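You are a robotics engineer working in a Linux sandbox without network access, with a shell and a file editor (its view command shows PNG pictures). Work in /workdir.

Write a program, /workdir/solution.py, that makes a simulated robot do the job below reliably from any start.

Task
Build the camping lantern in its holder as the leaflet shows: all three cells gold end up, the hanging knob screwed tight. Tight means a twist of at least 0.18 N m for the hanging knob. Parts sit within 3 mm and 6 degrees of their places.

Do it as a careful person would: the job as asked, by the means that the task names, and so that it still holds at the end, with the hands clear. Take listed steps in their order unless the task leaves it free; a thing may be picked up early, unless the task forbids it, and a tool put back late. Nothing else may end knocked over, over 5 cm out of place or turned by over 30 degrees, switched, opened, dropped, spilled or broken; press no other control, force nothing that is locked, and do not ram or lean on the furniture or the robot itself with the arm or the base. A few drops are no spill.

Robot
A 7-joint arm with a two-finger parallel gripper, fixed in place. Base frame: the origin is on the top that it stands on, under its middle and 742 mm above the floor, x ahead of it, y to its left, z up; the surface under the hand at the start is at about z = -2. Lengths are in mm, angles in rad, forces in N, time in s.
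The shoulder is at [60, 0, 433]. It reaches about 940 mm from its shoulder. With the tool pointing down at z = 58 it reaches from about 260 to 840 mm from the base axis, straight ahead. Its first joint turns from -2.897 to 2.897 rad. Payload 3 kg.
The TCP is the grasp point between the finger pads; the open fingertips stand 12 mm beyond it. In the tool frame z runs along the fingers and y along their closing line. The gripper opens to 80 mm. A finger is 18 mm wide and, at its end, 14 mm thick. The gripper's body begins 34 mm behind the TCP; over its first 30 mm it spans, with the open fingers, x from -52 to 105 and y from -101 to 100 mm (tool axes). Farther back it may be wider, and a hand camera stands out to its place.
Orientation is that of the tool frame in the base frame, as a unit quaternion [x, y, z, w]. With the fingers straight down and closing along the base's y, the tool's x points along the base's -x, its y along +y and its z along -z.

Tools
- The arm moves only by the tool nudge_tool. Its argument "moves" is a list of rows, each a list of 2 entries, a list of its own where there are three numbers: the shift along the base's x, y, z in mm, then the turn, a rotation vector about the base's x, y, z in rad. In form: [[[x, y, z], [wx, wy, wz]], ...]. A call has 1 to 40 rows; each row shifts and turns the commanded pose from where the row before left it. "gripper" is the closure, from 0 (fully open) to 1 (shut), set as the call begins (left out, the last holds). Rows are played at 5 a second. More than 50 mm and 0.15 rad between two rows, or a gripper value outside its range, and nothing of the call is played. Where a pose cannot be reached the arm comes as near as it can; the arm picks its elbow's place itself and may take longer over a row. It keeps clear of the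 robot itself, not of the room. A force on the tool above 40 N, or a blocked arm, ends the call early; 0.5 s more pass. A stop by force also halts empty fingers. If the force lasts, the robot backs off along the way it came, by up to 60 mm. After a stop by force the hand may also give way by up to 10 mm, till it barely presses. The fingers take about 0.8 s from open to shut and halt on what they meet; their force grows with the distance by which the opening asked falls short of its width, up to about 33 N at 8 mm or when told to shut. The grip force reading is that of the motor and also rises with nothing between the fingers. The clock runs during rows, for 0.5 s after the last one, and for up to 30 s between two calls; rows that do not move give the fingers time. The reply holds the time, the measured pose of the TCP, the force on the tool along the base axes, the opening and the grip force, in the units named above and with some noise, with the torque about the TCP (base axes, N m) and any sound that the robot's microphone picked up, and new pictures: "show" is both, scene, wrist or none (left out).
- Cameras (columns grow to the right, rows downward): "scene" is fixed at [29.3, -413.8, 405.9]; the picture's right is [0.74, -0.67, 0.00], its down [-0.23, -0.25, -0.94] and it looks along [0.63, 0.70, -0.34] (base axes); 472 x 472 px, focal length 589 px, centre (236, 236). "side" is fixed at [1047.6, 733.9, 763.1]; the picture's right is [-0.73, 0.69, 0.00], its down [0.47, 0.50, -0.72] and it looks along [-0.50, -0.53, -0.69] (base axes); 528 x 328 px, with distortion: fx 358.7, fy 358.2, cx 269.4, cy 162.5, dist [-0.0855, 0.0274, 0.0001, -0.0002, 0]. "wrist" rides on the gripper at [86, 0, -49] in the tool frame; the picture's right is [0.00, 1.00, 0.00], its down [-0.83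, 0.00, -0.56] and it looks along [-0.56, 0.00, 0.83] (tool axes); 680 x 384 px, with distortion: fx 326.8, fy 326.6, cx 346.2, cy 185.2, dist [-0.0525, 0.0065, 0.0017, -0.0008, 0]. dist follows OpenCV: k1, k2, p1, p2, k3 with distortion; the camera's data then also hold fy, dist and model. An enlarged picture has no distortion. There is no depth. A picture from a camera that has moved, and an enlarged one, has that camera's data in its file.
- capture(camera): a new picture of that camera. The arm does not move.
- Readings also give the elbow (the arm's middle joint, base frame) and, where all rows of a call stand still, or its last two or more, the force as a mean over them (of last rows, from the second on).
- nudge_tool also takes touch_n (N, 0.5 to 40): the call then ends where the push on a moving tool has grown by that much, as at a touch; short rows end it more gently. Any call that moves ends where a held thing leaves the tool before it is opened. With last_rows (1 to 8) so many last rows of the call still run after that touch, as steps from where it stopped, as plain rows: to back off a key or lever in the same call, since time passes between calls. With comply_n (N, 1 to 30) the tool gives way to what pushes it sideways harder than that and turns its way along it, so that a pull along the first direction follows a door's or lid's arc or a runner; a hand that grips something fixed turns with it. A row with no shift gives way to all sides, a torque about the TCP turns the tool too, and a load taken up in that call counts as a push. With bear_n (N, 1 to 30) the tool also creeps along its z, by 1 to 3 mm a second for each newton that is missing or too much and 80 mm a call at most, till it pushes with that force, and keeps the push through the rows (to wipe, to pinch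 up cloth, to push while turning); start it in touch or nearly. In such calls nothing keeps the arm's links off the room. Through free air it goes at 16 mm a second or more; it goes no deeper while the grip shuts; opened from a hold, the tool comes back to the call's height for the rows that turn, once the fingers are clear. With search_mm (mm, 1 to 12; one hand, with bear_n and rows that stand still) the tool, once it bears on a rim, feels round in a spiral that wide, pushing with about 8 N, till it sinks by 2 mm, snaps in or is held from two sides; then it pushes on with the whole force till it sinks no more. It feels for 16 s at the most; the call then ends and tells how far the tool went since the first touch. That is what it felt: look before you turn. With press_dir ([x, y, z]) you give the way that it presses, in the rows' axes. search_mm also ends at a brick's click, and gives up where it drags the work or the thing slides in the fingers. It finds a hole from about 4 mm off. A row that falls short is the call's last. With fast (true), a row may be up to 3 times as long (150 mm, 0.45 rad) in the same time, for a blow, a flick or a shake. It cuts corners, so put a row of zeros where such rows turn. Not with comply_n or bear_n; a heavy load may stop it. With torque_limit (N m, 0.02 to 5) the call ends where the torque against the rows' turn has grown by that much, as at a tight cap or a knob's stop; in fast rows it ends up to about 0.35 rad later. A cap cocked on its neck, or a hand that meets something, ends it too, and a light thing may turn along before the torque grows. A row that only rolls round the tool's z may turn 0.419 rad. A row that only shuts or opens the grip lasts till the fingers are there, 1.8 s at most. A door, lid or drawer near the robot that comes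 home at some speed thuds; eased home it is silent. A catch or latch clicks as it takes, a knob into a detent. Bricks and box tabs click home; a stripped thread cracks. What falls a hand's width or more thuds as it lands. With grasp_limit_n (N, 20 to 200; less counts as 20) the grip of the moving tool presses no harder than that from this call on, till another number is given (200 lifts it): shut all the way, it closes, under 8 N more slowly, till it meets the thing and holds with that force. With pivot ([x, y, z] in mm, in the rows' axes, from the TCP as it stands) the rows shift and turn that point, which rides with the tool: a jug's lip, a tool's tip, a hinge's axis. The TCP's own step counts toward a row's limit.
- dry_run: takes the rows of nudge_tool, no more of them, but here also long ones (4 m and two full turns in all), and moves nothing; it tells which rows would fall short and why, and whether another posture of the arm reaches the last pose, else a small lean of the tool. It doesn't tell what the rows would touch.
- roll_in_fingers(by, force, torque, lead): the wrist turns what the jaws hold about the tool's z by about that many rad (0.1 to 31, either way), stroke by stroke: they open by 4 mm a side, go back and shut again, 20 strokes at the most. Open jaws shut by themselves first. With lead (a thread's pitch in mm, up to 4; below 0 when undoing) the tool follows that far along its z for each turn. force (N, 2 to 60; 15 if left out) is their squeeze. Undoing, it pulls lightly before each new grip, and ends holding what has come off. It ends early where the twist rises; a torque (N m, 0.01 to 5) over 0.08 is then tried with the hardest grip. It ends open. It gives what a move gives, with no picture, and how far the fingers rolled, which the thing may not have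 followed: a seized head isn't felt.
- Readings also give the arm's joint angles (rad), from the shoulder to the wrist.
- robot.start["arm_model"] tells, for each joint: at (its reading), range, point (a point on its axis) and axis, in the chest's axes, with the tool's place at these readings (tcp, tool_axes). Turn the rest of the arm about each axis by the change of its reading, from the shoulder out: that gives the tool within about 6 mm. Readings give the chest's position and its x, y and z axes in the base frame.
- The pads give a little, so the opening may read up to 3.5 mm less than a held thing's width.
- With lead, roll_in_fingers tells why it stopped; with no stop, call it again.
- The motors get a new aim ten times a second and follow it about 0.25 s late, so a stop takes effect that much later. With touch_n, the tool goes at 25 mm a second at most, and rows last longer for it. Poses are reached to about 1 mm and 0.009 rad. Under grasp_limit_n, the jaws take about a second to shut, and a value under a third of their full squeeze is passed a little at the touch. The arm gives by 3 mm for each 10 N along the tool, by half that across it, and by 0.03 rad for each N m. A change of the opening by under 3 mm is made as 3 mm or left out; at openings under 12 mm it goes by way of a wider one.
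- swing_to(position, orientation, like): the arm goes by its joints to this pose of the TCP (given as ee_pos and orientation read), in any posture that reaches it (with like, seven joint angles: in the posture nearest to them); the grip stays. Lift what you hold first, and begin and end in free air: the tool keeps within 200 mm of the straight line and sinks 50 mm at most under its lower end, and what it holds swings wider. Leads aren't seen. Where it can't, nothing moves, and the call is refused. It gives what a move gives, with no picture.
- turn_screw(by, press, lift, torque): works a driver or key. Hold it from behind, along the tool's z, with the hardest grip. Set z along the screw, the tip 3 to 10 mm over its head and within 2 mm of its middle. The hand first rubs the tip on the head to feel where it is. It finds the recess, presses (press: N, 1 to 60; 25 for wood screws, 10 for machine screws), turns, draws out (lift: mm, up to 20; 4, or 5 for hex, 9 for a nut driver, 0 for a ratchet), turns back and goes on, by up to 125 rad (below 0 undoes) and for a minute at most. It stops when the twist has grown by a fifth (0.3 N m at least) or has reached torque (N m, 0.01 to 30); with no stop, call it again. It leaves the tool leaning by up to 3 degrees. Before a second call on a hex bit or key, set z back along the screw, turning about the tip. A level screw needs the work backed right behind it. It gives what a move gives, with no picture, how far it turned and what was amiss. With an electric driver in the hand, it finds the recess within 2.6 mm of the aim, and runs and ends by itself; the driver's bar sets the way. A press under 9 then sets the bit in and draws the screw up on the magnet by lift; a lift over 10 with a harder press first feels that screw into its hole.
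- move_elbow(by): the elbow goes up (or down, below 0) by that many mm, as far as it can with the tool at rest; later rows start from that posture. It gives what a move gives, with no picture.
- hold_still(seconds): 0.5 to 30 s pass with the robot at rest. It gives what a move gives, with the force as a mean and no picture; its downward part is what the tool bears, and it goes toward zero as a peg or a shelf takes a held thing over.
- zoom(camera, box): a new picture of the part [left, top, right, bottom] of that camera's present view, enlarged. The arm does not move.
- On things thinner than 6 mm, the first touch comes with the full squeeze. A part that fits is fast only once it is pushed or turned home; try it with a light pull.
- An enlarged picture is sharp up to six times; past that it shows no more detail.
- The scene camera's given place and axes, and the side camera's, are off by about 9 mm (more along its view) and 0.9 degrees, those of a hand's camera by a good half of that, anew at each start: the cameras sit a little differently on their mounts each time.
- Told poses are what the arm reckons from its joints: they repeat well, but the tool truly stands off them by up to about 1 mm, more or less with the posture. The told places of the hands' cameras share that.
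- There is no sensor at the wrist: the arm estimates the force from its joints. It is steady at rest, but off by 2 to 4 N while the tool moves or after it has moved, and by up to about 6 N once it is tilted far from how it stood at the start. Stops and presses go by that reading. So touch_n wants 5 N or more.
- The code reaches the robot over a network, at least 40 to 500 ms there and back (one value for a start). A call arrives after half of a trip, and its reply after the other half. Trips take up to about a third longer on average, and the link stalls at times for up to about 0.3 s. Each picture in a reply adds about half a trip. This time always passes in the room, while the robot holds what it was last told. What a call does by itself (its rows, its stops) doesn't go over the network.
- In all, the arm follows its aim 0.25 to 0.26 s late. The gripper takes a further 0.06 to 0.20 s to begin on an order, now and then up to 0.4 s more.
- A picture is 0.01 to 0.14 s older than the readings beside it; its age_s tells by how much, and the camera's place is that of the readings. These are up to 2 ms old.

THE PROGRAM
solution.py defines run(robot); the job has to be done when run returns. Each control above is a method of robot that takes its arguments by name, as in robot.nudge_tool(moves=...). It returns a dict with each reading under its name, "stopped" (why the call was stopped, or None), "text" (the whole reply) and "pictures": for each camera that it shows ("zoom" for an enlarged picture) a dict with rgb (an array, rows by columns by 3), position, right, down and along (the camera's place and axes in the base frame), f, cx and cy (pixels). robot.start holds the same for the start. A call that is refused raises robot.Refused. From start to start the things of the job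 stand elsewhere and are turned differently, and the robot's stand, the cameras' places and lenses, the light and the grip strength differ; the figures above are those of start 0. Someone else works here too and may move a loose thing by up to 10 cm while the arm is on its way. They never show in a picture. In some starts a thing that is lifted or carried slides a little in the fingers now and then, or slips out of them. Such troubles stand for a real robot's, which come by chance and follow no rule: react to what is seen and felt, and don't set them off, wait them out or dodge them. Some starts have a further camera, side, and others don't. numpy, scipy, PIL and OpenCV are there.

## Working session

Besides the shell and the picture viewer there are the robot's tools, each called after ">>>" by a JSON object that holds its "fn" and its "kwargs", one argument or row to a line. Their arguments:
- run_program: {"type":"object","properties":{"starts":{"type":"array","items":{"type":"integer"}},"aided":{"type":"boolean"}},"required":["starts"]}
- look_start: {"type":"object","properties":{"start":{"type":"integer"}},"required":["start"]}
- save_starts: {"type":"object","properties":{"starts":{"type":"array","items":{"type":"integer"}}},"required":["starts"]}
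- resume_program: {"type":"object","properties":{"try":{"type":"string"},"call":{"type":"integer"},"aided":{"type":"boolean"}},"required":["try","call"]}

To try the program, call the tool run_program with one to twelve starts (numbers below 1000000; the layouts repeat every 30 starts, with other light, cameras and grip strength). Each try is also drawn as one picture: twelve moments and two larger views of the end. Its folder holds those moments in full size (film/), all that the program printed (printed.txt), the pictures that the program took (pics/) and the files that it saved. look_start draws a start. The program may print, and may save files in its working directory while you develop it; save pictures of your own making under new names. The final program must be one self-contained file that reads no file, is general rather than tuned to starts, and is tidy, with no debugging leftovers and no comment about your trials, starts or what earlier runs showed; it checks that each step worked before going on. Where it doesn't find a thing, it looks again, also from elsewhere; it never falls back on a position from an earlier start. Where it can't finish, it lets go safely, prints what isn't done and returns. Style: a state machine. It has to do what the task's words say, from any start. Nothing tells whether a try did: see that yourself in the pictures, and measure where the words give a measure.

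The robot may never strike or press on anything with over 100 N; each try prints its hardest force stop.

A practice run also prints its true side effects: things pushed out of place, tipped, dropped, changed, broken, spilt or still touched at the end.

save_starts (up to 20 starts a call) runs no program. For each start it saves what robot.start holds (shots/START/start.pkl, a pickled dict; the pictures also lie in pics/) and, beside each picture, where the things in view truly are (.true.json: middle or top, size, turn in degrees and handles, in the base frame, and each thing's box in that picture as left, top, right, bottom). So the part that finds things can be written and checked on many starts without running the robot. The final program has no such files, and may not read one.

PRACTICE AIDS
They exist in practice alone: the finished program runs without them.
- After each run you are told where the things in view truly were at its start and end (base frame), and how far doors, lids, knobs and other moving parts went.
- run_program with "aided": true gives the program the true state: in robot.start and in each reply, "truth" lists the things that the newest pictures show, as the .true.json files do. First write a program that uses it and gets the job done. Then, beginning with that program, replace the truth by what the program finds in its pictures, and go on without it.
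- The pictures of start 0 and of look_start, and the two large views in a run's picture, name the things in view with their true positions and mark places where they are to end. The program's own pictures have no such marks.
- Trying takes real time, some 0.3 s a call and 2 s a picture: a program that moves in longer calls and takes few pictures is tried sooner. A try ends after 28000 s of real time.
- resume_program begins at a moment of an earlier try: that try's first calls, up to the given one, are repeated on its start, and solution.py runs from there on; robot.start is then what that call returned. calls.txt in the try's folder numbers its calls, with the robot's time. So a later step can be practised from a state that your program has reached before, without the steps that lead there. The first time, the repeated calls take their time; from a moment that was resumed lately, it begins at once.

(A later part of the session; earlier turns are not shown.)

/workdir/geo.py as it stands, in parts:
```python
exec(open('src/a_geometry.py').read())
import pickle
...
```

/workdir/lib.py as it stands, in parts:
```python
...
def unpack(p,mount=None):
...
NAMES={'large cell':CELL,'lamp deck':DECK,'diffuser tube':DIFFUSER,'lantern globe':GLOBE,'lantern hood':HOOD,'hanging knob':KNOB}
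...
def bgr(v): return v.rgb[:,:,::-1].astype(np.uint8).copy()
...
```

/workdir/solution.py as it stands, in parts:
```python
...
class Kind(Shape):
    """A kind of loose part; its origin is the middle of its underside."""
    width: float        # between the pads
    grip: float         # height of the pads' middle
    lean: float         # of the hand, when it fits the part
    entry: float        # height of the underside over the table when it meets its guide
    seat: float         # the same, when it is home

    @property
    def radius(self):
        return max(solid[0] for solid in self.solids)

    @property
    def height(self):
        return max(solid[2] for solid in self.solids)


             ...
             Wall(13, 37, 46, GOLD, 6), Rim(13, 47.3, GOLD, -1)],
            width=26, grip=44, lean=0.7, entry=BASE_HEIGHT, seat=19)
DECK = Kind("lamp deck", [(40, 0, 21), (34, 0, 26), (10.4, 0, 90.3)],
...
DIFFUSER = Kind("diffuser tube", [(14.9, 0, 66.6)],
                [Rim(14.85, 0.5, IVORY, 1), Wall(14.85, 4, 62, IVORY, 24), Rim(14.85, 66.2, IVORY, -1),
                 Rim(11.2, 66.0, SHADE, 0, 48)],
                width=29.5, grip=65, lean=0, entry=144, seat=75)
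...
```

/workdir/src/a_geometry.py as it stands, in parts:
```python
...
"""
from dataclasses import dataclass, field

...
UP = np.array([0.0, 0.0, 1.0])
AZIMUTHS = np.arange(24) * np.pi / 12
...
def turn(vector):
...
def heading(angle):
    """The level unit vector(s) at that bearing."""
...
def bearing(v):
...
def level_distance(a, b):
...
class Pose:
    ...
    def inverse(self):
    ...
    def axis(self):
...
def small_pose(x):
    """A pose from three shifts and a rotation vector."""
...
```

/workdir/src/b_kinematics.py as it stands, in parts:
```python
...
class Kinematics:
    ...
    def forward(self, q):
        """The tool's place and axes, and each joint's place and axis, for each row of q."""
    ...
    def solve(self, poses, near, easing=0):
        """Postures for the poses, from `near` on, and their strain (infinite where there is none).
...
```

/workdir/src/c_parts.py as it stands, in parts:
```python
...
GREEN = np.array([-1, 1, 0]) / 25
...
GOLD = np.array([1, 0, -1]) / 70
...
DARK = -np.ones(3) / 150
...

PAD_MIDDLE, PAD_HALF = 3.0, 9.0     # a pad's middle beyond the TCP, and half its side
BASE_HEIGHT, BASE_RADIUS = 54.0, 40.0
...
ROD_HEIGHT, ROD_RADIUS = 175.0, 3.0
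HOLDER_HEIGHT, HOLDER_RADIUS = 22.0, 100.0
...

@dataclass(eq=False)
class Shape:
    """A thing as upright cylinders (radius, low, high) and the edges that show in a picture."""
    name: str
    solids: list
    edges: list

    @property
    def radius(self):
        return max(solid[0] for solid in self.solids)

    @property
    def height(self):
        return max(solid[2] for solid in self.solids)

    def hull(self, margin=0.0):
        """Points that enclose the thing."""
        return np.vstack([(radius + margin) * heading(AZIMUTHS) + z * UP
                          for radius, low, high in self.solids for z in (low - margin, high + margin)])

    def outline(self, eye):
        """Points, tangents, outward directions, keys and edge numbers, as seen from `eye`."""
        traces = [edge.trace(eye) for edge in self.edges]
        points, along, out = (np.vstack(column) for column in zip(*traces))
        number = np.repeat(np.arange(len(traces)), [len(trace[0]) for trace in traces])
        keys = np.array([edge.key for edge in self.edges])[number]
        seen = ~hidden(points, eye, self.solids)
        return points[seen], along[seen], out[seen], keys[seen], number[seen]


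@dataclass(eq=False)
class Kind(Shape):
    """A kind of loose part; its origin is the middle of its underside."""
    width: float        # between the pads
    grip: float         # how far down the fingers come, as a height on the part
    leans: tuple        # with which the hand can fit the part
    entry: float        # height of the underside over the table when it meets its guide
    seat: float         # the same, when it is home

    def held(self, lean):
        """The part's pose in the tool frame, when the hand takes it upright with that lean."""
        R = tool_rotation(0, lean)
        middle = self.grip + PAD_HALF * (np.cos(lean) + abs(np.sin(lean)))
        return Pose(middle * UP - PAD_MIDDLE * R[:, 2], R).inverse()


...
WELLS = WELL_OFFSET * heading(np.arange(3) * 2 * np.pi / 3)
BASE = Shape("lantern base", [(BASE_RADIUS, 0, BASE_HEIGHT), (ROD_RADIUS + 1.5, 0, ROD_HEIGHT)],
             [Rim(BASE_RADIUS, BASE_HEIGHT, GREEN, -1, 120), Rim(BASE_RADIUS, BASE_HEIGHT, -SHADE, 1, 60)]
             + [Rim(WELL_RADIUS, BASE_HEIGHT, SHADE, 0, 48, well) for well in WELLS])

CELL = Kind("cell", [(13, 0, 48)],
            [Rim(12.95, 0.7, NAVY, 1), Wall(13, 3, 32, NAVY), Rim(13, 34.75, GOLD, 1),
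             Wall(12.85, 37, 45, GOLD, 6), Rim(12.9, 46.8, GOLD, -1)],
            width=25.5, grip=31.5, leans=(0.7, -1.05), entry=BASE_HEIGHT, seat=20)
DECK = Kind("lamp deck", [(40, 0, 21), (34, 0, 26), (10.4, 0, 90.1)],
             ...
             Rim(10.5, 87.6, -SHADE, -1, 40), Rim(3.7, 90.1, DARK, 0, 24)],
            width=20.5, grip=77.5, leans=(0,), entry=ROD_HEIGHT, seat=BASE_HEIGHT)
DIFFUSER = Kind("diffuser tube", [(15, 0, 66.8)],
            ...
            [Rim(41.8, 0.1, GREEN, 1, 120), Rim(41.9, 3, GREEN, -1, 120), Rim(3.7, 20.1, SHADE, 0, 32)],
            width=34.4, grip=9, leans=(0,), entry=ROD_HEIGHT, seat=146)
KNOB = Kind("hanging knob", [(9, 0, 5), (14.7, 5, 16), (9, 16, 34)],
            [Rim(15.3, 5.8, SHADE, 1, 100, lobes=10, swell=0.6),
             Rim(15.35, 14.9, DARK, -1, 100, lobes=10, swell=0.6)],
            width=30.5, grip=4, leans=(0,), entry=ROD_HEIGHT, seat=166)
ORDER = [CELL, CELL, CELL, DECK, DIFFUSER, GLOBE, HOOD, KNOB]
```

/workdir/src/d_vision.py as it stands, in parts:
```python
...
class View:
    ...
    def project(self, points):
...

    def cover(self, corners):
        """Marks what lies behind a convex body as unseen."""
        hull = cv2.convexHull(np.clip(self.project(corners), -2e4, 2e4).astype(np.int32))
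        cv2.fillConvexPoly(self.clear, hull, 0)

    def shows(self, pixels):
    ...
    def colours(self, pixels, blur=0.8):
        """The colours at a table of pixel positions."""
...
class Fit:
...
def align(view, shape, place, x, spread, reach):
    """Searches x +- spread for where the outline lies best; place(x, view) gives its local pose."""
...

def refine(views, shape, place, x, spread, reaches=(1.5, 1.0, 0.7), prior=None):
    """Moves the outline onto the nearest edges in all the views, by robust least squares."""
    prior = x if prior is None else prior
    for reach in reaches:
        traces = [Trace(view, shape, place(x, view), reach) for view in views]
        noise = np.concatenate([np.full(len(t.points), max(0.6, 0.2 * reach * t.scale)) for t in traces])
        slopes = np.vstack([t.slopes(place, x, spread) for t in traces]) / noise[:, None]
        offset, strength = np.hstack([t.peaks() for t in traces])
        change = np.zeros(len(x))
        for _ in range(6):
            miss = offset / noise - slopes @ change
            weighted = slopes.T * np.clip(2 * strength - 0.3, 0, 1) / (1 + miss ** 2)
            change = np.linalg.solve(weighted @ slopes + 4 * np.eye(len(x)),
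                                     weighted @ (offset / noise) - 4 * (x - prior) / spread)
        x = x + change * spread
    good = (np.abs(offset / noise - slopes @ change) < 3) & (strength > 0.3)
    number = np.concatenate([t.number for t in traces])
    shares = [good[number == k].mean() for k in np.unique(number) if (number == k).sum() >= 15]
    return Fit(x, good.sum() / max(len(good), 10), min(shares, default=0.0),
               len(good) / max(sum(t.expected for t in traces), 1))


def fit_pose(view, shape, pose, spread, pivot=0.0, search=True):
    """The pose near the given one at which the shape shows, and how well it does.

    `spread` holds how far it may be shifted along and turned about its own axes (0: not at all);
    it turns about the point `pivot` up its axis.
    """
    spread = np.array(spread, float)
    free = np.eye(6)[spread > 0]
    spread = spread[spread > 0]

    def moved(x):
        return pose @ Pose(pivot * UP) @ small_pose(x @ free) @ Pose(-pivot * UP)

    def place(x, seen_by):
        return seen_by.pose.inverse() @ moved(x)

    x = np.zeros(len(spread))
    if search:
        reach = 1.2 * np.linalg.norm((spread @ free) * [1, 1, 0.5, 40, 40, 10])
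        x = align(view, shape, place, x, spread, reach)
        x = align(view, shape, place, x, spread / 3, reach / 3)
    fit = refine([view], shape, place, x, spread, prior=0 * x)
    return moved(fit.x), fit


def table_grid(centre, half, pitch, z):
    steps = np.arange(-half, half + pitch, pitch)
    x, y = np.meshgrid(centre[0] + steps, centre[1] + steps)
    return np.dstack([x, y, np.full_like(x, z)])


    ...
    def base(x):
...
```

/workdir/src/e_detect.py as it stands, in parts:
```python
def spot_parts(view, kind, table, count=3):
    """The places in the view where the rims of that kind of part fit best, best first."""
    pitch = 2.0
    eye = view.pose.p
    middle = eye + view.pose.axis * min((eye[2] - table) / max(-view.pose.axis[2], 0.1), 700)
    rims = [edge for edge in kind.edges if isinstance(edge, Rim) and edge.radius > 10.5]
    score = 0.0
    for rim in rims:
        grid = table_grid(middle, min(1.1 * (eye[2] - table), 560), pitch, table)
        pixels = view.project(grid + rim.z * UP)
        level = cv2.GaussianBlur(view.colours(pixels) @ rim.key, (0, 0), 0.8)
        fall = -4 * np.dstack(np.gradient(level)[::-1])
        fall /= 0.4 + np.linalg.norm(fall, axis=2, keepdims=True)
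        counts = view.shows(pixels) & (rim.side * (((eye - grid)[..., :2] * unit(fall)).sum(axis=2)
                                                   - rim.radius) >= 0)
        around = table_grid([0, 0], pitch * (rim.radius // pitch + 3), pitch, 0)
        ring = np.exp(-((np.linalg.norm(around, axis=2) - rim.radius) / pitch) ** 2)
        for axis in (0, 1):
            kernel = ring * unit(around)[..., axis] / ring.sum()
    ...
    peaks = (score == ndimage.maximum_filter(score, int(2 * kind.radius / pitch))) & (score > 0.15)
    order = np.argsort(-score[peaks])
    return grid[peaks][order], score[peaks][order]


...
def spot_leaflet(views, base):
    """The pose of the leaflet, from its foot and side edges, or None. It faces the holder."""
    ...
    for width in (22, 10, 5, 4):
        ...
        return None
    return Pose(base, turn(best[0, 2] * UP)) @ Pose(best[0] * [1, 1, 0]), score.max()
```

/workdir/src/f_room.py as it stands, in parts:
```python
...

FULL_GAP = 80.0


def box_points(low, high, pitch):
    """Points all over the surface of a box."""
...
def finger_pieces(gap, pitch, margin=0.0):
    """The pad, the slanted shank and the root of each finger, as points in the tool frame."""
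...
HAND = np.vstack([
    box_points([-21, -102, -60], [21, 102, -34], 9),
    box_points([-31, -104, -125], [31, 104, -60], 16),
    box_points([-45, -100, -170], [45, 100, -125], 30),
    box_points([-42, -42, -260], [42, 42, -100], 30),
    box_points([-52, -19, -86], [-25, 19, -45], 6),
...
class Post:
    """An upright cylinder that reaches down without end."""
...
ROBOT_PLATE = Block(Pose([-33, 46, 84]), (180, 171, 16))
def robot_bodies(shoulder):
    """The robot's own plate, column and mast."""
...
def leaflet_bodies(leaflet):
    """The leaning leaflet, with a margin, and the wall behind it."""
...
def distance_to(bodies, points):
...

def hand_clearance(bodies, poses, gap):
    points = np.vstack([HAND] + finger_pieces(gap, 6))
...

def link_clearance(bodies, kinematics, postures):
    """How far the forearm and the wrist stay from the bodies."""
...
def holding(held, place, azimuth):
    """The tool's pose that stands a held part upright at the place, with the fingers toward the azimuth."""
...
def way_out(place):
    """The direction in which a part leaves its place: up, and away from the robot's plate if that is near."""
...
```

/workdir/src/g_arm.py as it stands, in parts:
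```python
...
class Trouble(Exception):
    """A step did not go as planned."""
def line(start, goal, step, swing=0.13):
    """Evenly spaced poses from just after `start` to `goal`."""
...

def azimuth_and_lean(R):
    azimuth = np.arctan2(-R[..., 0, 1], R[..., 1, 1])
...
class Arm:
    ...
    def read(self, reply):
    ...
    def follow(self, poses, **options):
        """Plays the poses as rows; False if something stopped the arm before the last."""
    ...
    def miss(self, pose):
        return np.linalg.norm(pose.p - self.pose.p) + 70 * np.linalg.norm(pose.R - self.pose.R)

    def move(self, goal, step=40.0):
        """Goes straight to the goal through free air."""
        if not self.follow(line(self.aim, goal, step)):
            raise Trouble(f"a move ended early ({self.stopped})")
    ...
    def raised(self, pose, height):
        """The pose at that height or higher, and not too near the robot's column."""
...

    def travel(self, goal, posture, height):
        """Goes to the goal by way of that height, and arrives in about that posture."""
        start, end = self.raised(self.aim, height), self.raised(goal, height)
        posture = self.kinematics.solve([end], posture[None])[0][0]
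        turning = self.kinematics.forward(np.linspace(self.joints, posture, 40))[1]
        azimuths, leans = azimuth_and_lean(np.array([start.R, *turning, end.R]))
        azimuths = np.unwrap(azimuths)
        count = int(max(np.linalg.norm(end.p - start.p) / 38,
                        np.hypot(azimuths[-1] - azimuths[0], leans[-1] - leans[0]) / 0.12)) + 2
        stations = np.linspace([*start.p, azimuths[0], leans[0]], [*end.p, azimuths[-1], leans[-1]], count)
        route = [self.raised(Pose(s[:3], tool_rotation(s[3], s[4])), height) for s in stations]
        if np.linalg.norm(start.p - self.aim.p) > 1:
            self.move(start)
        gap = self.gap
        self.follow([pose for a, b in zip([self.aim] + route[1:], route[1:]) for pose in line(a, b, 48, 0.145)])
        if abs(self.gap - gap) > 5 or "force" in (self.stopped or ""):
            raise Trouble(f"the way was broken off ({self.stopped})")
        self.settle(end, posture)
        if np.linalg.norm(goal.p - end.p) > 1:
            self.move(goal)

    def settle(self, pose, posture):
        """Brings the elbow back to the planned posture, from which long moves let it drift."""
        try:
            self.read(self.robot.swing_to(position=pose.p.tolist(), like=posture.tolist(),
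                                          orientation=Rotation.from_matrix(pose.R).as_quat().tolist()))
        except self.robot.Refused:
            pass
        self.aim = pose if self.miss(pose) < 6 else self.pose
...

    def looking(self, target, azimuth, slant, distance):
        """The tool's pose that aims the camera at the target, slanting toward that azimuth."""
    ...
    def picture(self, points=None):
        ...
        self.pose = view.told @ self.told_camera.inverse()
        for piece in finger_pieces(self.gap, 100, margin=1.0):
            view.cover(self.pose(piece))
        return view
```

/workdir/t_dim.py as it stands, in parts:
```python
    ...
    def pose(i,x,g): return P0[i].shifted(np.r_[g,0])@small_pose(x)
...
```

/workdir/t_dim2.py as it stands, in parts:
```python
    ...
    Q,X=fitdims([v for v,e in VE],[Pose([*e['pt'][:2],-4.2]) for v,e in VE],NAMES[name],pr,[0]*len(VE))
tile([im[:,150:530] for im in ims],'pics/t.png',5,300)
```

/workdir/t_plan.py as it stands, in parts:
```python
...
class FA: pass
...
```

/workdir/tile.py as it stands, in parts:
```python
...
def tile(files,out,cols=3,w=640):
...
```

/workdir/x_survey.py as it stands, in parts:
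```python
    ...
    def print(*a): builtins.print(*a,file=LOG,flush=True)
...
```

```bash
cd /workdir; python3 - <<'E'
s=open('src/c_parts.py').read()
s=s.replace("    leans: tuple        # with which the hand can fit the part","    lean: float         # of the hand, when it fits the part")
s=s.replace("leans=(0.7, -1.05),","lean=0.7,").replace("leans=(0,),","lean=0,")
s=s.replace("    width: float        # between","    face: tuple         # a circle on it (radius, height), a colour key and the least level of that\n    width: float        # between")
s=s.replace("    seat: float         # the same, when it is home\n","    seat: float         # the same, when it is home\n    short: float = 0.0  # how far over its seat the hand has to leave it\n    ahead: float = 0.0  # how far its axis lies ahead of the pads' middle\n")
s=s.replace("return Pose(middle * UP - PAD_MIDDLE","return Pose([-self.ahead, 0, middle] - PAD_MIDDLE")
s=s.replace("width=25.5, grip=31.5, lean=0.7, entry=BASE_HEIGHT, seat=20)","face=(8, 48, GOLD, 0.6),\n            width=25.5, grip=31.5, lean=0.7, entry=BASE_HEIGHT, seat=20, short=2.5, ahead=2)")
s=s.replace("width=20.5, grip=77.5, lean=0, entry=ROD_HEIGHT,","face=(22, 22, -GREEN, -0.5),\n            width=20.5, grip=77.5, lean=0, entry=ROD_HEIGHT,")
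s=s.replace("width=29.5, grip=56, lean=0, entry=ROD_HEIGHT,","face=(13, 66.8, -DARK, 1.3),\n                width=29.5, grip=56, lean=0, entry=144,")
s=s.replace("width=58, grip=56, lean=0, entry=ROD_HEIGHT,","face=(15, 35, -DARK, 1.3),\n             width=58, grip=56, lean=0, entry=82,")
s=s.replace("width=34.4,","face=(24, 5, GREEN, 0.6),\n            width=34.4,")
s=s.replace("width=30.5, grip=4, lean=0, entry=ROD_HEIGHT, seat=166)","face=(12, 16, DARK, -1.8),\n            width=30.5, grip=4, lean=0, entry=ROD_HEIGHT, seat=166, short=5.7)")
s=s.replace('''    def hull(self, margin=0.0):
        """Points that enclose the thing."""
        return np.vstack([(radius + margin) * heading(AZIMUTHS) + z * UP
                          for radius, low, high in self.solids for z in (low - margin, high + margin)])
''','''    def hulls(self, margin):
        """For each of the cylinders, points that enclose it."""
        return [np.vstack([(radius + margin) * heading(AZIMUTHS) + z * UP for z in (low - margin, high + margin)])
                for radius, low, high in self.solids]
''')
s=s.replace('''    edges: list

''','''    edges: list
    folds: int          # how often its outline repeats round its axis; 0 for a round thing

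''',1)
s=s.replace("for well in WELLS])","for well in WELLS], folds=3)")
s=s.replace("face=(12, 16","folds=10, XX=(12, 16").replace("face=(","folds=0, face=(").replace("XX=(","face=(")
open('src/c_parts.py','w').write(s)

s=open('src/d_vision.py').read()
s=s.replace('''    def cover(self, corners):
        """Marks what lies behind a convex body as unseen."""
        hull = cv2.convexHull(np.clip(self.project(corners), -2e4, 2e4).astype(np.int32))
        cv2.fillConvexPoly(self.clear, hull, 0)
''','''    def behind(self, hulls):
        """The view with all that lies behind these convex bodies marked as unseen."""
        view = copy(self)
        view.clear = self.clear.copy()
        for hull in hulls:
            local = self.pose.inverse()(hull)
            if local[:, 2].max() > 1:
                outline = cv2.convexHull(np.clip(self.pixels(local), -2e4, 2e4).astype(np.int32))
                cv2.fillConvexPoly(view.clear, outline, 0)
        return view
''')
a=s.index('def fit_pose'); b=s.index('def table_grid')
s=s[:a]+'''def fit_pose(view, shape, pose, shift, rise=0.0, tilt=0.0, spin=False):
    """The pose near the given one at which the shape shows, and how well it does.

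    It may be that far off across its axis, along it and in tilt about its top;
    with `spin`, it may be turned in any way about its axis.
    """
    if spin and shape.folds:
        starts = [pose @ Pose(0 * UP, turn(angle * UP)) for angle in np.arange(0, 2 * np.pi / shape.folds, 0.21)]
        return max((fit_pose(view, shape, start, shift, rise, tilt) for start in starts), key=lambda f: f[1].match)
    spread = np.array([shift, shift, rise, tilt, tilt, 0.13 * (shape.folds > 0)])
    free, spread = np.eye(6)[spread > 0], spread[spread > 0]
    pivot = Pose(shape.height * UP)

    def moved(x):
        return pose @ pivot @ small_pose(x @ free) @ pivot.inverse()

    def place(x, seen_by):
        return seen_by.pose.inverse() @ moved(x)

    x = np.zeros(len(spread))
    reach = np.linalg.norm([1.7 * shift, 0.8 * rise, 1.5 * tilt * shape.height, 1.5])
    for share in (1, 0.3):
        x = align(view, shape, place, x, share * spread, share * reach)
    fit = refine([view], shape, place, x, spread, prior=0 * x)
    return moved(fit.x), fit


'''+s[b:]
s=s.replace("def refine(views, shape, place, x, spread, reaches=(1.5, 1.0, 0.7), prior=None):","def refine(views, shape, place, x, spread):").replace("    prior = x if prior is None else prior\n    for reach in reaches:","    for reach in (1.5, 1.0, 0.7):").replace("4 * (x - prior) / spread","4 * x / spread").replace(", prior=0 * x","")
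open('src/d_vision.py','w').write(s)
s=open('src/a_geometry.py').read()
s=s.replace("from dataclasses","from copy import copy\nfrom dataclasses")
open('src/a_geometry.py','w').write(s)

s=open('src/e_detect.py').read()
s=s.replace("def spot_parts(view, kind, table, count=3):","def spot_parts(view, kind, table):").replace('''    order = np.argsort(-score[peaks])
    return grid[peaks][order], score[peaks][order]
''','''    return grid[peaks][np.argsort(-score[peaks])]


def face_level(view, kind, pose):
    radius, height, key, least = kind.face
    pixels = view.project(pose(radius * heading(AZIMUTHS) + height * UP))
    return np.median(view.colours(pixels[None]) @ key) - least
''').replace("return Pose(base, turn(best[0, 2] * UP)) @ Pose(best[0] * [1, 1, 0]), score.max()","return Pose(base, turn(best[0, 2] * UP)) @ Pose(best[0] * [1, 1, 0])")
open('src/e_detect.py','w').write(s)

s=open('src/f_room.py').read()
a=s.index('@dataclass(eq=False)\nclass Part')
s=s[:a]+'''@dataclass(eq=False)
class Part:
    kind: Shape
    pose: Pose

    def bodies(self, margin=0.0):
        return [Post(self.pose.p, radius + margin, self.pose.p[2] + high + margin) for radius, _, high in self.kind.solids]

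    def hulls(self, margin=1.5):
        return [self.pose(hull) for hull in self.kind.hulls(margin)]


@dataclass
class Reach:
    """A pose of the tool, the posture for it, how awkward it is, and the loose parts in its way."""
    cost: float = np.inf
    pose: Pose = None
    posture: np.ndarray = None
    blockers: list = field(default_factory=list)

    @property
    def effort(self):
        return self.cost + CLEARING_COST * len(self.blockers)

    @property
    def free(self):
        return self.cost < np.inf and not self.blockers


class Bench:
    """What stands where, and how the hand can get at it."""

    def __init__(self, arm):
        self.arm = arm
        self.base = self.leaflet = None
        self.loose, self.fitted = [], []

    @property
    def table(self):
        return 0.0 if self.base is None else self.base.p[2]

    def outward(self, place):
        return bearing(place - self.arm.kinematics.shoulder)

    def missing(self, kind):
        return ORDER.count(kind) > sum(part.kind is kind for part in self.loose + self.fitted)

    def fixtures(self):
        return robot_bodies(self.arm.kinematics.shoulder) + (leaflet_bodies(self.leaflet) if self.leaflet else [])

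    def lantern(self):
        if self.base is None:
            return []
        sizes = (HOLDER_RADIUS, HOLDER_HEIGHT), (BASE_RADIUS + 2, BASE_HEIGHT - 12), (ROD_RADIUS, ROD_HEIGHT)
        return ([Post(self.base.p, radius, self.table + height) for radius, height in sizes]
                + [body for part in self.fitted for body in part.bodies()])

    def hulls(self, before=None, eye=None):
        """What the known things fill; or only those that stand before a part, as seen from the eye."""
        things = self.loose + self.fitted + [Part(BASE, self.base)]
        if before is not None:
            things = [thing for thing in things if thing is not before and
                      level_distance(thing.pose.p, eye) < level_distance(before.pose.p, eye) - 10]
        plate = ROBOT_PLATE.pose(box_points(np.negative(ROBOT_PLATE.half), ROBOT_PLATE.half, 999))
        return [plate] + [hull for thing in things for hull in thing.hulls()]

    def is_vacant(self, places, kind):
        """Which of the places a part of that kind could stand at."""
        bodies = [Post(self.base.p, 0.7 * HOLDER_RADIUS, np.inf)] + [b for part in self.loose for b in part.bodies()]
        bodies += leaflet_bodies(self.leaflet) if self.leaflet else []
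        return distance_to(bodies, places + UP) > 0.6 * kind.radius

    def best(self, poses, gap, bodies, ignored=None, dislike=0.0, way=None):
        """The least awkward of the poses: the least strain, the most room, the least dislike."""
        kinematics, top = self.arm.kinematics, [Post(np.zeros(3), 5000, self.table)]
        others = [part for part in self.loose if part is not ignored]
        hand = np.vstack([HAND] + finger_pieces(gap, 6))
        hands = np.array([pose(hand) for pose in poses])
        if way is not None and way[:2].any():
            hands = np.hstack([hands + rise * way for rise in (0, 25, 50, 75)])
        room = distance_to(bodies, hands).min(axis=1)
        free = np.flatnonzero((room > 3) & (hands[..., 2].min(axis=1) > self.table + 2.5))
        if not len(free):
            return Reach()
        blocked = np.zeros((len(poses), len(others)), bool)
        for k, part in enumerate(others):
            beside = distance_to(part.bodies(3), hands).min(axis=1)
            blocked[:, k] = beside < 3
            room = np.where(blocked[:, k], room, np.minimum(room, beside))
        postures, cost = kinematics.postures([poses[k] for k in free])
        index = np.repeat(free, len(cost) // len(free))
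        cost += (dislike + 6 * np.exp(-np.abs(room) / 8))[index]
        cost += 0.02 * ((postures - self.arm.joints) ** 2).sum(axis=1)
        links = link_clearance(bodies + top + [b for part in others for b in part.bodies()], kinematics, postures)
        cost += np.where(links > 0, np.exp(-np.abs(links) / 15), np.inf)
        k = (cost + CLEARING_COST * blocked.sum(axis=1)[index]).argmin()
        return Reach(cost[k], poses[index[k]], postures[k], [others[i] for i in np.flatnonzero(blocked[index[k]])])

    def plan_grip(self, part):
        """A grip with the lean that the part is fitted with, unless another and a regrip are less effort."""
        kind, plans = part.kind, []
        for leans, dislike in (([kind.lean], 0), (OTHER_LEANS, REGRIP_COST)):
            if not plans or plans[0].effort > REGRIP_COST:
                poses = [holding(kind.held(lean), part.pose.p, azimuth) for lean in leans for azimuth in AZIMUTHS]
                dislike = dislike * (1 + 0.3 * np.repeat(np.abs(leans), len(AZIMUTHS)))
                plans.append(self.best(poses, kind.opening, self.fixtures() + self.lantern(), part, dislike,
                                       way_out(part.pose.p)))
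        return min(plans, key=lambda plan: plan.effort)

    def plan_fit(self, kind, held, seat):
        """A cell goes in with the fingers toward the rod; the knob goes on where the wrist can turn far."""
        azimuths, bodies = AZIMUTHS, self.fixtures()
        if kind is CELL:
            azimuths, bodies = bearing(self.base.p - seat) + np.linspace(-0.7, 0.7, 15), bodies + self.lantern()
        if kind is KNOB:
            azimuths = self.outward(seat) + np.array([1.8, 2.1, 2.4])
        return self.best([holding(held, seat, azimuth) for azimuth in azimuths], kind.width + 8, bodies)

    def free_seats(self, kind):
        seats = [place + kind.seat * UP for place in (self.base(WELLS) if kind is CELL else [self.base.p])]
        return [seat for seat in seats
                if all(level_distance(seat, part.pose.p) > 10 for part in self.fitted if part.kind is kind)]

    def free_places(self, kind):
        """Roomy places near the holder and well within reach, the best first."""
        places = np.vstack([self.base.p + radius * heading(AZIMUTHS) for radius in (170, 200)])
        reach = level_distance(places, self.arm.kinematics.shoulder)
        bodies = self.fixtures() + self.lantern() + [body for part in self.loose for body in part.bodies()]
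        room = distance_to(bodies, places + UP) - kind.radius
        merit = np.minimum(room, 80) - np.abs(reach - 520) / 6
        return [places[k] for k in np.argsort(-merit) if room[k] > 20]


'''
a=s.index('def hand_clearance'); b=s.index('def link_clearance'); s=s[:a]+s[b:]
s=s.replace("FULL_GAP = 80.0\n","OTHER_LEANS = [0, 0.2, -0.2, 0.45, -0.45, -0.7]\nREGRIP_COST, CLEARING_COST = 4.0, 6.0\n")
open('src/f_room.py','w').write(s)
s=open('src/c_parts.py').read()
s=s.replace("PAD_MIDDLE, PAD_HALF =","FULL_GAP = 80.0\nPAD_MIDDLE, PAD_HALF =").replace('''    def held(self''','''    @property
    def opening(self):
        return min(self.width + 22, FULL_GAP)

    def held(self''')
open('src/c_parts.py','w').write(s)

s=open('src/g_arm.py').read()
a=s.index('    def travel('); b=s.index('    def looking(')
s=s[:a]+'''    def travel(self, goal, posture, height):
        """Goes to the goal by way of that height, and arrives in about that posture."""
        start, end = self.raised(self.aim, height), self.raised(goal, height)
        self.move(start)
        posture = self.kinematics.solve([end], posture)[0][0]
        count = int(np.abs(posture - self.joints).max() / 1.2) + 2
        stations = np.linspace(self.joints, posture, count)[1:]
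        places = np.linspace(start.p, end.p, count)[1:]
        poses = [self.raised(Pose(p, R), height) for p, R in zip(places, self.kinematics.forward(stations)[1])]
        stations = self.kinematics.solve(poses, stations)[0]
        for station, p, R in list(zip(stations, *self.kinematics.forward(stations)[:2]))[:-1]:
            self.swing(Pose(p, R), station)
        self.swing(end, posture)
        self.move(end)
        self.move(goal)

    def swing(self, pose, posture):
        """Goes to the pose by the joints, if the robot finds a way."""
        try:
            self.read(self.robot.swing_to(position=pose.p.tolist(), like=posture.tolist(),
                                          orientation=Rotation.from_matrix(pose.R).as_quat().tolist()))
        except self.robot.Refused:
            return
        self.aim = pose if self.miss(pose) < 6 else self.pose
        if self.stopped:
            raise Trouble(f"a swing ended early ({self.stopped})")

'''+s[b:]
s=s.replace("if not self.follow(line(self.aim, goal, step)):","if apart(self.aim, goal) > 0.2 and not self.follow(line(self.aim, goal, step)):")
s=s.replace("        return np.linalg.norm(pose.p - self.pose.p) + 70 * np.linalg.norm(pose.R - self.pose.R)","        return apart(self.pose, pose)")
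s=s.replace("def azimuth_and_lean",'''def apart(a, b):
    """How far two poses differ; a rad counts as about 100 mm."""
    return np.linalg.norm(a.p - b.p) + 70 * np.linalg.norm(a.R - b.R)


def azimuth_and_lean''')
s=s.replace('''        for piece in finger_pieces(self.gap, 100, margin=1.0):
            view.cover(self.pose(piece))
        return view
''','''        return view.behind([self.pose(piece) for piece in finger_pieces(self.gap, 100, margin=1.0)])
''')
open('src/g_arm.py','w').write(s)
E
cat > t_det.py <<'E'
from t_plan import *
for f in sorted(glob.glob('runs/008*/data.pkl'))[int(sys.argv[1])::2]:
    s=int(re.search(r'start(\d+)',f)[1]); d=pickle.load(open(f,'rb')); V=[unpack(p,small_pose(d['mount'])) for p in d['wide']]; T=things(s)
    a=FA(); B=Bench(a); B.base=Pose(*d['base']); B.leaflet=spot_leaflet(V,B.base.p); t0=time.time(); o='%2d '%s
    for name,kind in NAMES.items():
        tp=np.array([t['centre'] for t in T if t['name']==name]); res={}; false=[]
        for v in V:
            P=spot_parts(v.behind(B.hulls()),kind,B.table); P=P[B.is_vacant(P,kind)]
            for i,p in enumerate(P[:8]):
                e=level_distance(tp,p); pose,fit=fit_pose(v.behind(B.hulls(Part(kind,Pose(p)),v.pose.p)),kind,Pose(p),5,spin=True); fl=face_level(v,kind,pose)
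                if level_distance(tp,pose.p).min()<4: res[e.argmin()]=max(res.get(e.argmin(),(0,)),(fit.seen>.6,fit.match,fit.weakest,fl,i))
                elif fit.seen>.6 and fit.match>.5 and fl>0: false.append('%.2f,%.2f,%.1f'%(fit.match,fit.weakest,fl))
        B.loose+=[Part(kind,Pose([*p[:2],B.table])) for p in tp]
        r=min(res.values()) if len(res)==len(tp) else None
        o+='| %s '%kind.name[-4:]+('%.2f,%.2f,%.1f#%d'%r[1:] if r else 'MISS')+(' F'+' '.join(false) if false else '')
    print(o,'%.0fs'%(time.time()-t0))
E
(python3 t_det.py 0 > /tmp/a.txt & python3 t_det.py 1 > /tmp/b.txt; wait); cat /tmp/a.txt /tmp/b.txt
```

```text
 1 | cell 0.86,0.34,1.3#1| deck 1.00,1.00,0.5#0| tube 0.98,0.94,2.6#0 F0.57,0.49,1.2 0.52,0.00,1.0| lobe 0.94,0.81,1.9#0| hood 1.00,1.00,1.3#0| knob 1.00,1.00,-0.2#1 F0.90,0.84,0.8 0.52,0.47,0.3 6s
12 | cell 0.80,0.12,1.7#2| deck 0.94,0.92,0.6#0| tube 0.71,0.12,3.4#0 F0.60,0.59,1.7 0.65,0.50,1.6| lobe 1.00,1.00,2.0#1| hood 1.00,1.00,1.6#0| knob 1.00,1.00,-0.2#0 7s
 2 | cell 0.81,0.16,1.8#2| deck 1.00,1.00,0.7#0| tube 1.00,1.00,2.6#0 F0.65,0.05,0.5| lobe 1.00,1.00,1.6#1| hood 1.00,1.00,1.4#0| knob 0.99,0.98,0.5#0 F0.88,0.82,0.8 6s
22 | cell 0.79,0.03,0.8#1| deck 0.99,0.97,0.8#0| tube 0.84,0.47,3.2#0| lobe 0.99,0.95,2.1#0| hood 1.00,1.00,1.4#0| knob 1.00,1.00,0.4#1 F0.91,0.88,0.4 6s
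 3 | cell 0.79,0.09,1.2#1| deck 0.94,0.87,0.4#0| tube 1.00,1.00,0.7#2 F0.64,0.59,1.8 0.62,0.37,1.3 0.52,0.18,0.9| lobe 1.00,1.00,1.4#7| hood 1.00,1.00,1.9#0| knob 1.00,1.00,0.1#0 F0.67,0.00,0.6 6s
 6 | cell 0.76,0.03,1.5#0| deck 0.99,0.98,0.4#1| tube 1.00,1.00,2.3#0 F0.69,0.62,1.2| lobe 0.98,0.94,1.4#0| hood 1.00,1.00,1.6#0| knob 1.00,1.00,1.5#0 F0.88,0.76,0.8 0.54,0.00,0.9 0.55,0.18,0.2 0.61,0.47,0.9 0.57,0.00,0.7 6s
10 | cell 0.79,0.00,0.6#1| deck 1.00,1.00,0.6#0| tube 0.81,0.34,2.9#0 F0.76,0.63,1.1 0.62,0.39,1.6 0.62,0.47,0.7| lobe 0.94,0.83,1.7#0| hood 1.00,1.00,1.8#0| knob 1.00,1.00,0.1#0 F0.89,0.85,0.8 0.54,0.00,0.6 0.51,0.00,0.8 0.58,0.41,0.1 7s
14 | cell 0.80,0.16,1.7#0| deck 0.97,0.91,0.6#1| tube 1.00,1.00,2.9#0 F0.51,0.23,1.7 0.68,0.64,1.4| lobe 0.94,0.81,1.9#0| hood 1.00,1.00,1.8#0| knob 1.00,1.00,0.9#0 F0.90,0.84,0.7 7s
21 | cell 0.68,0.00,1.6#2| deck 1.00,1.00,0.5#0| tube 1.00,1.00,2.9#0 F0.78,0.74,1.4 0.65,0.00,0.5| lobe 0.90,0.76,1.7#6 F0.61,0.50,0.1 0.55,0.21,2.4| hood 1.00,1.00,1.7#0| knob 1.00,1.00,0.3#0 F0.94,0.90,0.3 6s
26 | cell 0.90,0.53,1.5#1| deck 1.00,1.00,1.1#0| tube 0.95,0.82,2.9#0 F0.51,0.00,1.0 0.57,0.49,1.4| lobe 1.00,1.00,1.9#1| hood 1.00,1.00,1.2#0| knob 0.98,0.96,0.2#0 F0.85,0.76,0.7 6s
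 4 | cell 0.84,0.25,1.5#1| deck 1.00,1.00,0.5#0| tube 1.00,1.00,2.0#0 F0.75,0.61,1.5 0.71,0.66,1.1 0.64,0.18,1.2| lobe 1.00,1.00,1.7#1| hood 1.00,1.00,1.4#0| knob 1.00,1.00,0.9#0 F0.90,0.84,0.4 6s
 7 | cell 0.81,0.09,1.0#2| deck 0.91,0.80,0.5#0| tube 1.00,1.00,2.3#0 F0.64,0.59,0.9 0.61,0.54,1.4| lobe 0.90,0.66,1.8#1| hood 1.00,1.00,1.5#0| knob 1.00,1.00,0.6#0 F0.83,0.78,0.2 0.77,0.73,0.5 0.69,0.41,0.2 0.74,0.36,0.1 0.70,0.48,0.2 6s
```

```bash
cd /workdir && cat > t_det2.py <<'E'
from t_plan import *
ims=[]
for s in (1,10,21,7,4):
    d=pickle.load(open(f'runs/008_start{s}/data.pkl','rb')); V=[unpack(p,small_pose(d['mount'])) for p in d['wide']]; T=things(s)
    a=FA(); B=Bench(a); B.base=Pose(*d['base']); B.leaflet=spot_leaflet(V,B.base.p)
    for name,kind in NAMES.items():
        tp=np.array([t['centre'] for t in T if t['name']==name]); nt=0
        for v in V if kind in(KNOB,DIFFUSER,CELL) else []:
            P=spot_parts(v.behind(B.hulls()),kind,B.table); P=P[B.is_vacant(P,kind)]
            for i,p in enumerate(P[:8]):
                pose,fit=fit_pose(v.behind(B.hulls(Part(kind,Pose(p)),v.pose.p)),kind,Pose(p),5,spin=True); fl=face_level(v,kind,pose)
                true=level_distance(tp,pose.p).min()<4
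                if fit.seen>.6 and ((not true and fit.match>.72 and fl>0) or (true and nt<1 and (kind is KNOB or fit.weakest<.3))):
                    nt+=true; c=v.project(pose.p+kind.height/2*UP); im=cv2.resize(cv2.getRectSubPix(bgr(v),(64,64),tuple(c)),None,fx=3,fy=3,interpolation=cv2.INTER_CUBIC)
                    cv2.putText(im,'%d %s %s %d,%d'%(s,kind.name[-4:],'FT'[int(true)],*p[:2]),(2,12),0,.42,(0,0,255)); ims.append(im)
        B.loose+=[Part(kind,Pose([*p[:2],B.table])) for p in tp]
tile(ims[:24],'pics/t.png',8,192)
E
python3 t_det2.py
```

```text
(no output)
```

View /workdir/pics/t.png

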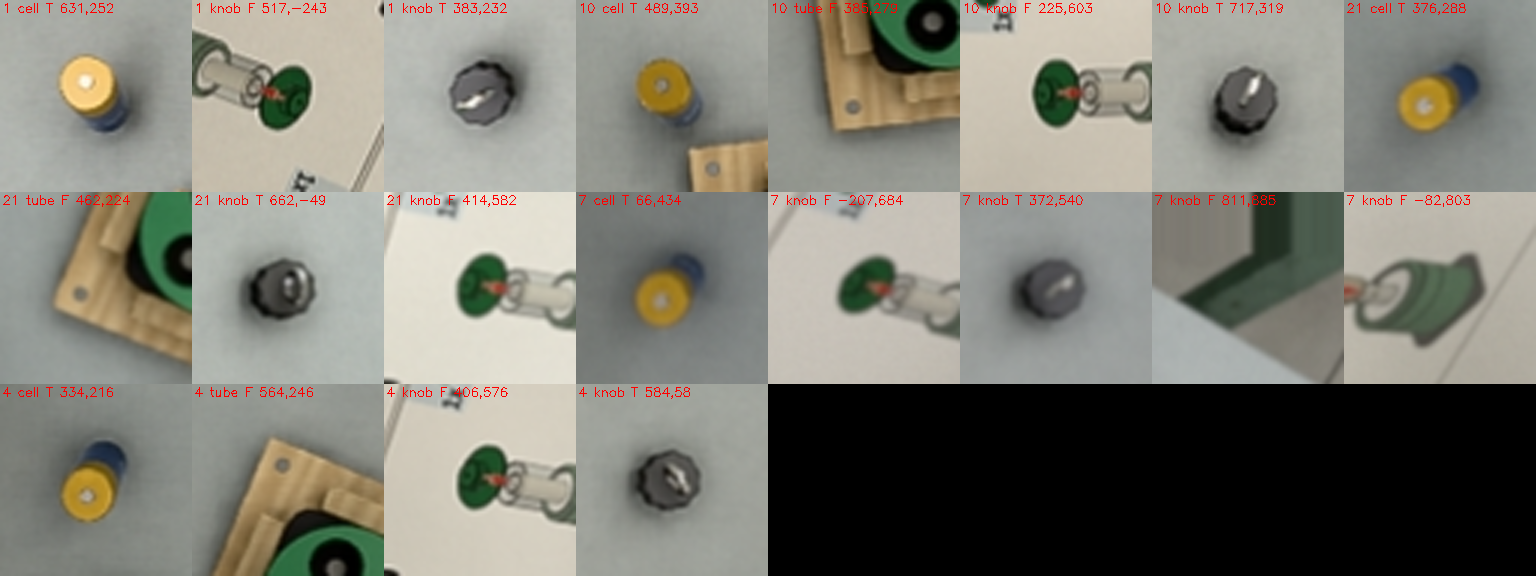

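```bash
cd /workdir && cat > /tmp/h.py <<'E'
import sys; sys.path.insert(0,'/workdir')
from t_plan import *
ims=[]
for s in (1,10,21,7):
    d=pickle.load(open(f'runs/008_start{s}/data.pkl','rb')); V=[unpack(p,small_pose(d['mount'])) for p in d['wide']+d['cal']]; b=Pose(*d['base']); v=V[0]
    print([np.median(x.rgb.reshape(-1,3),0).astype(int).tolist() for x in V[:5]])
    pts=80*heading(np.pi/12+np.arange(4)*np.pi/2)+12*UP
    L=[(v.colours(v.project((b@Pose(0*UP,turn(UP*k*2*np.pi/3)))(pts))[None])@GOLD).mean() for k in range(3)]; print(np.array(L))
    h=b@Pose(0*UP,turn(UP*(np.argmax(L)*2*np.pi/3-np.pi/6)))
    g=h(table_grid([0,0],90,.5,12)); im=v.colours(v.project(g))[:,:,::-1].astype(np.uint8).copy()
    for r in (50,60,70): cv2.rectangle(im,(180-2*r,)*2,(180+2*r,)*2,(0,0,255),1)
    ims.append(im)
tile(ims,'pics/t.png',4,361)
D=[]
for s in range(30):
    T=things(s); b=[t for t in T if 'base' in t['name']]
    if b: D+=[(round(float(level_distance(t['centre'],b[0]['centre']))),s,t['name']) for t in T if t['name'] in NAMES]
print(sorted(D)[:12],sorted(D)[-4:])
E
python3 /tmp/h.py
```

```text
[[162, 164, 156], [141, 143, 133], [168, 169, 159], [148, 144, 121], [162, 155, 124]]
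[0.05 0.16 0.39]
[[155, 157, 149], [170, 173, 165], [127, 128, 119], [139, 140, 130], [155, 154, 137]]
[0.47 0.08 0.09]
[[168, 172, 167], [167, 173, 168], [111, 113, 109], [152, 155, 143], [142, 139, 116]]
[0.48 0.02 0.02]
[[147, 150, 146], [165, 169, 165], [118, 118, 112], [159, 158, 143], [160, 158, 139]]
[ 0.4  -0.01 -0.  ]
[(90, 1, 'diffuser tube'), (97, 6, 'diffuser tube'), (99, 18, 'diffuser tube'), (105, 24, 'large cell'), (106, 5, 'large cell'), (108, 29, 'large cell'), (112, 23, 'large cell'), (113, 19, 'large cell'), (114, 23, 'diffuser tube'), (120, 26, 'large cell'), (121, 10, 'large cell'), (122, 21, 'large cell')] [(349, 25, 'lantern hood'), (369, 26, 'lamp deck'), (374, 6, 'large cell'), (411, 16, 'lamp deck')]
```

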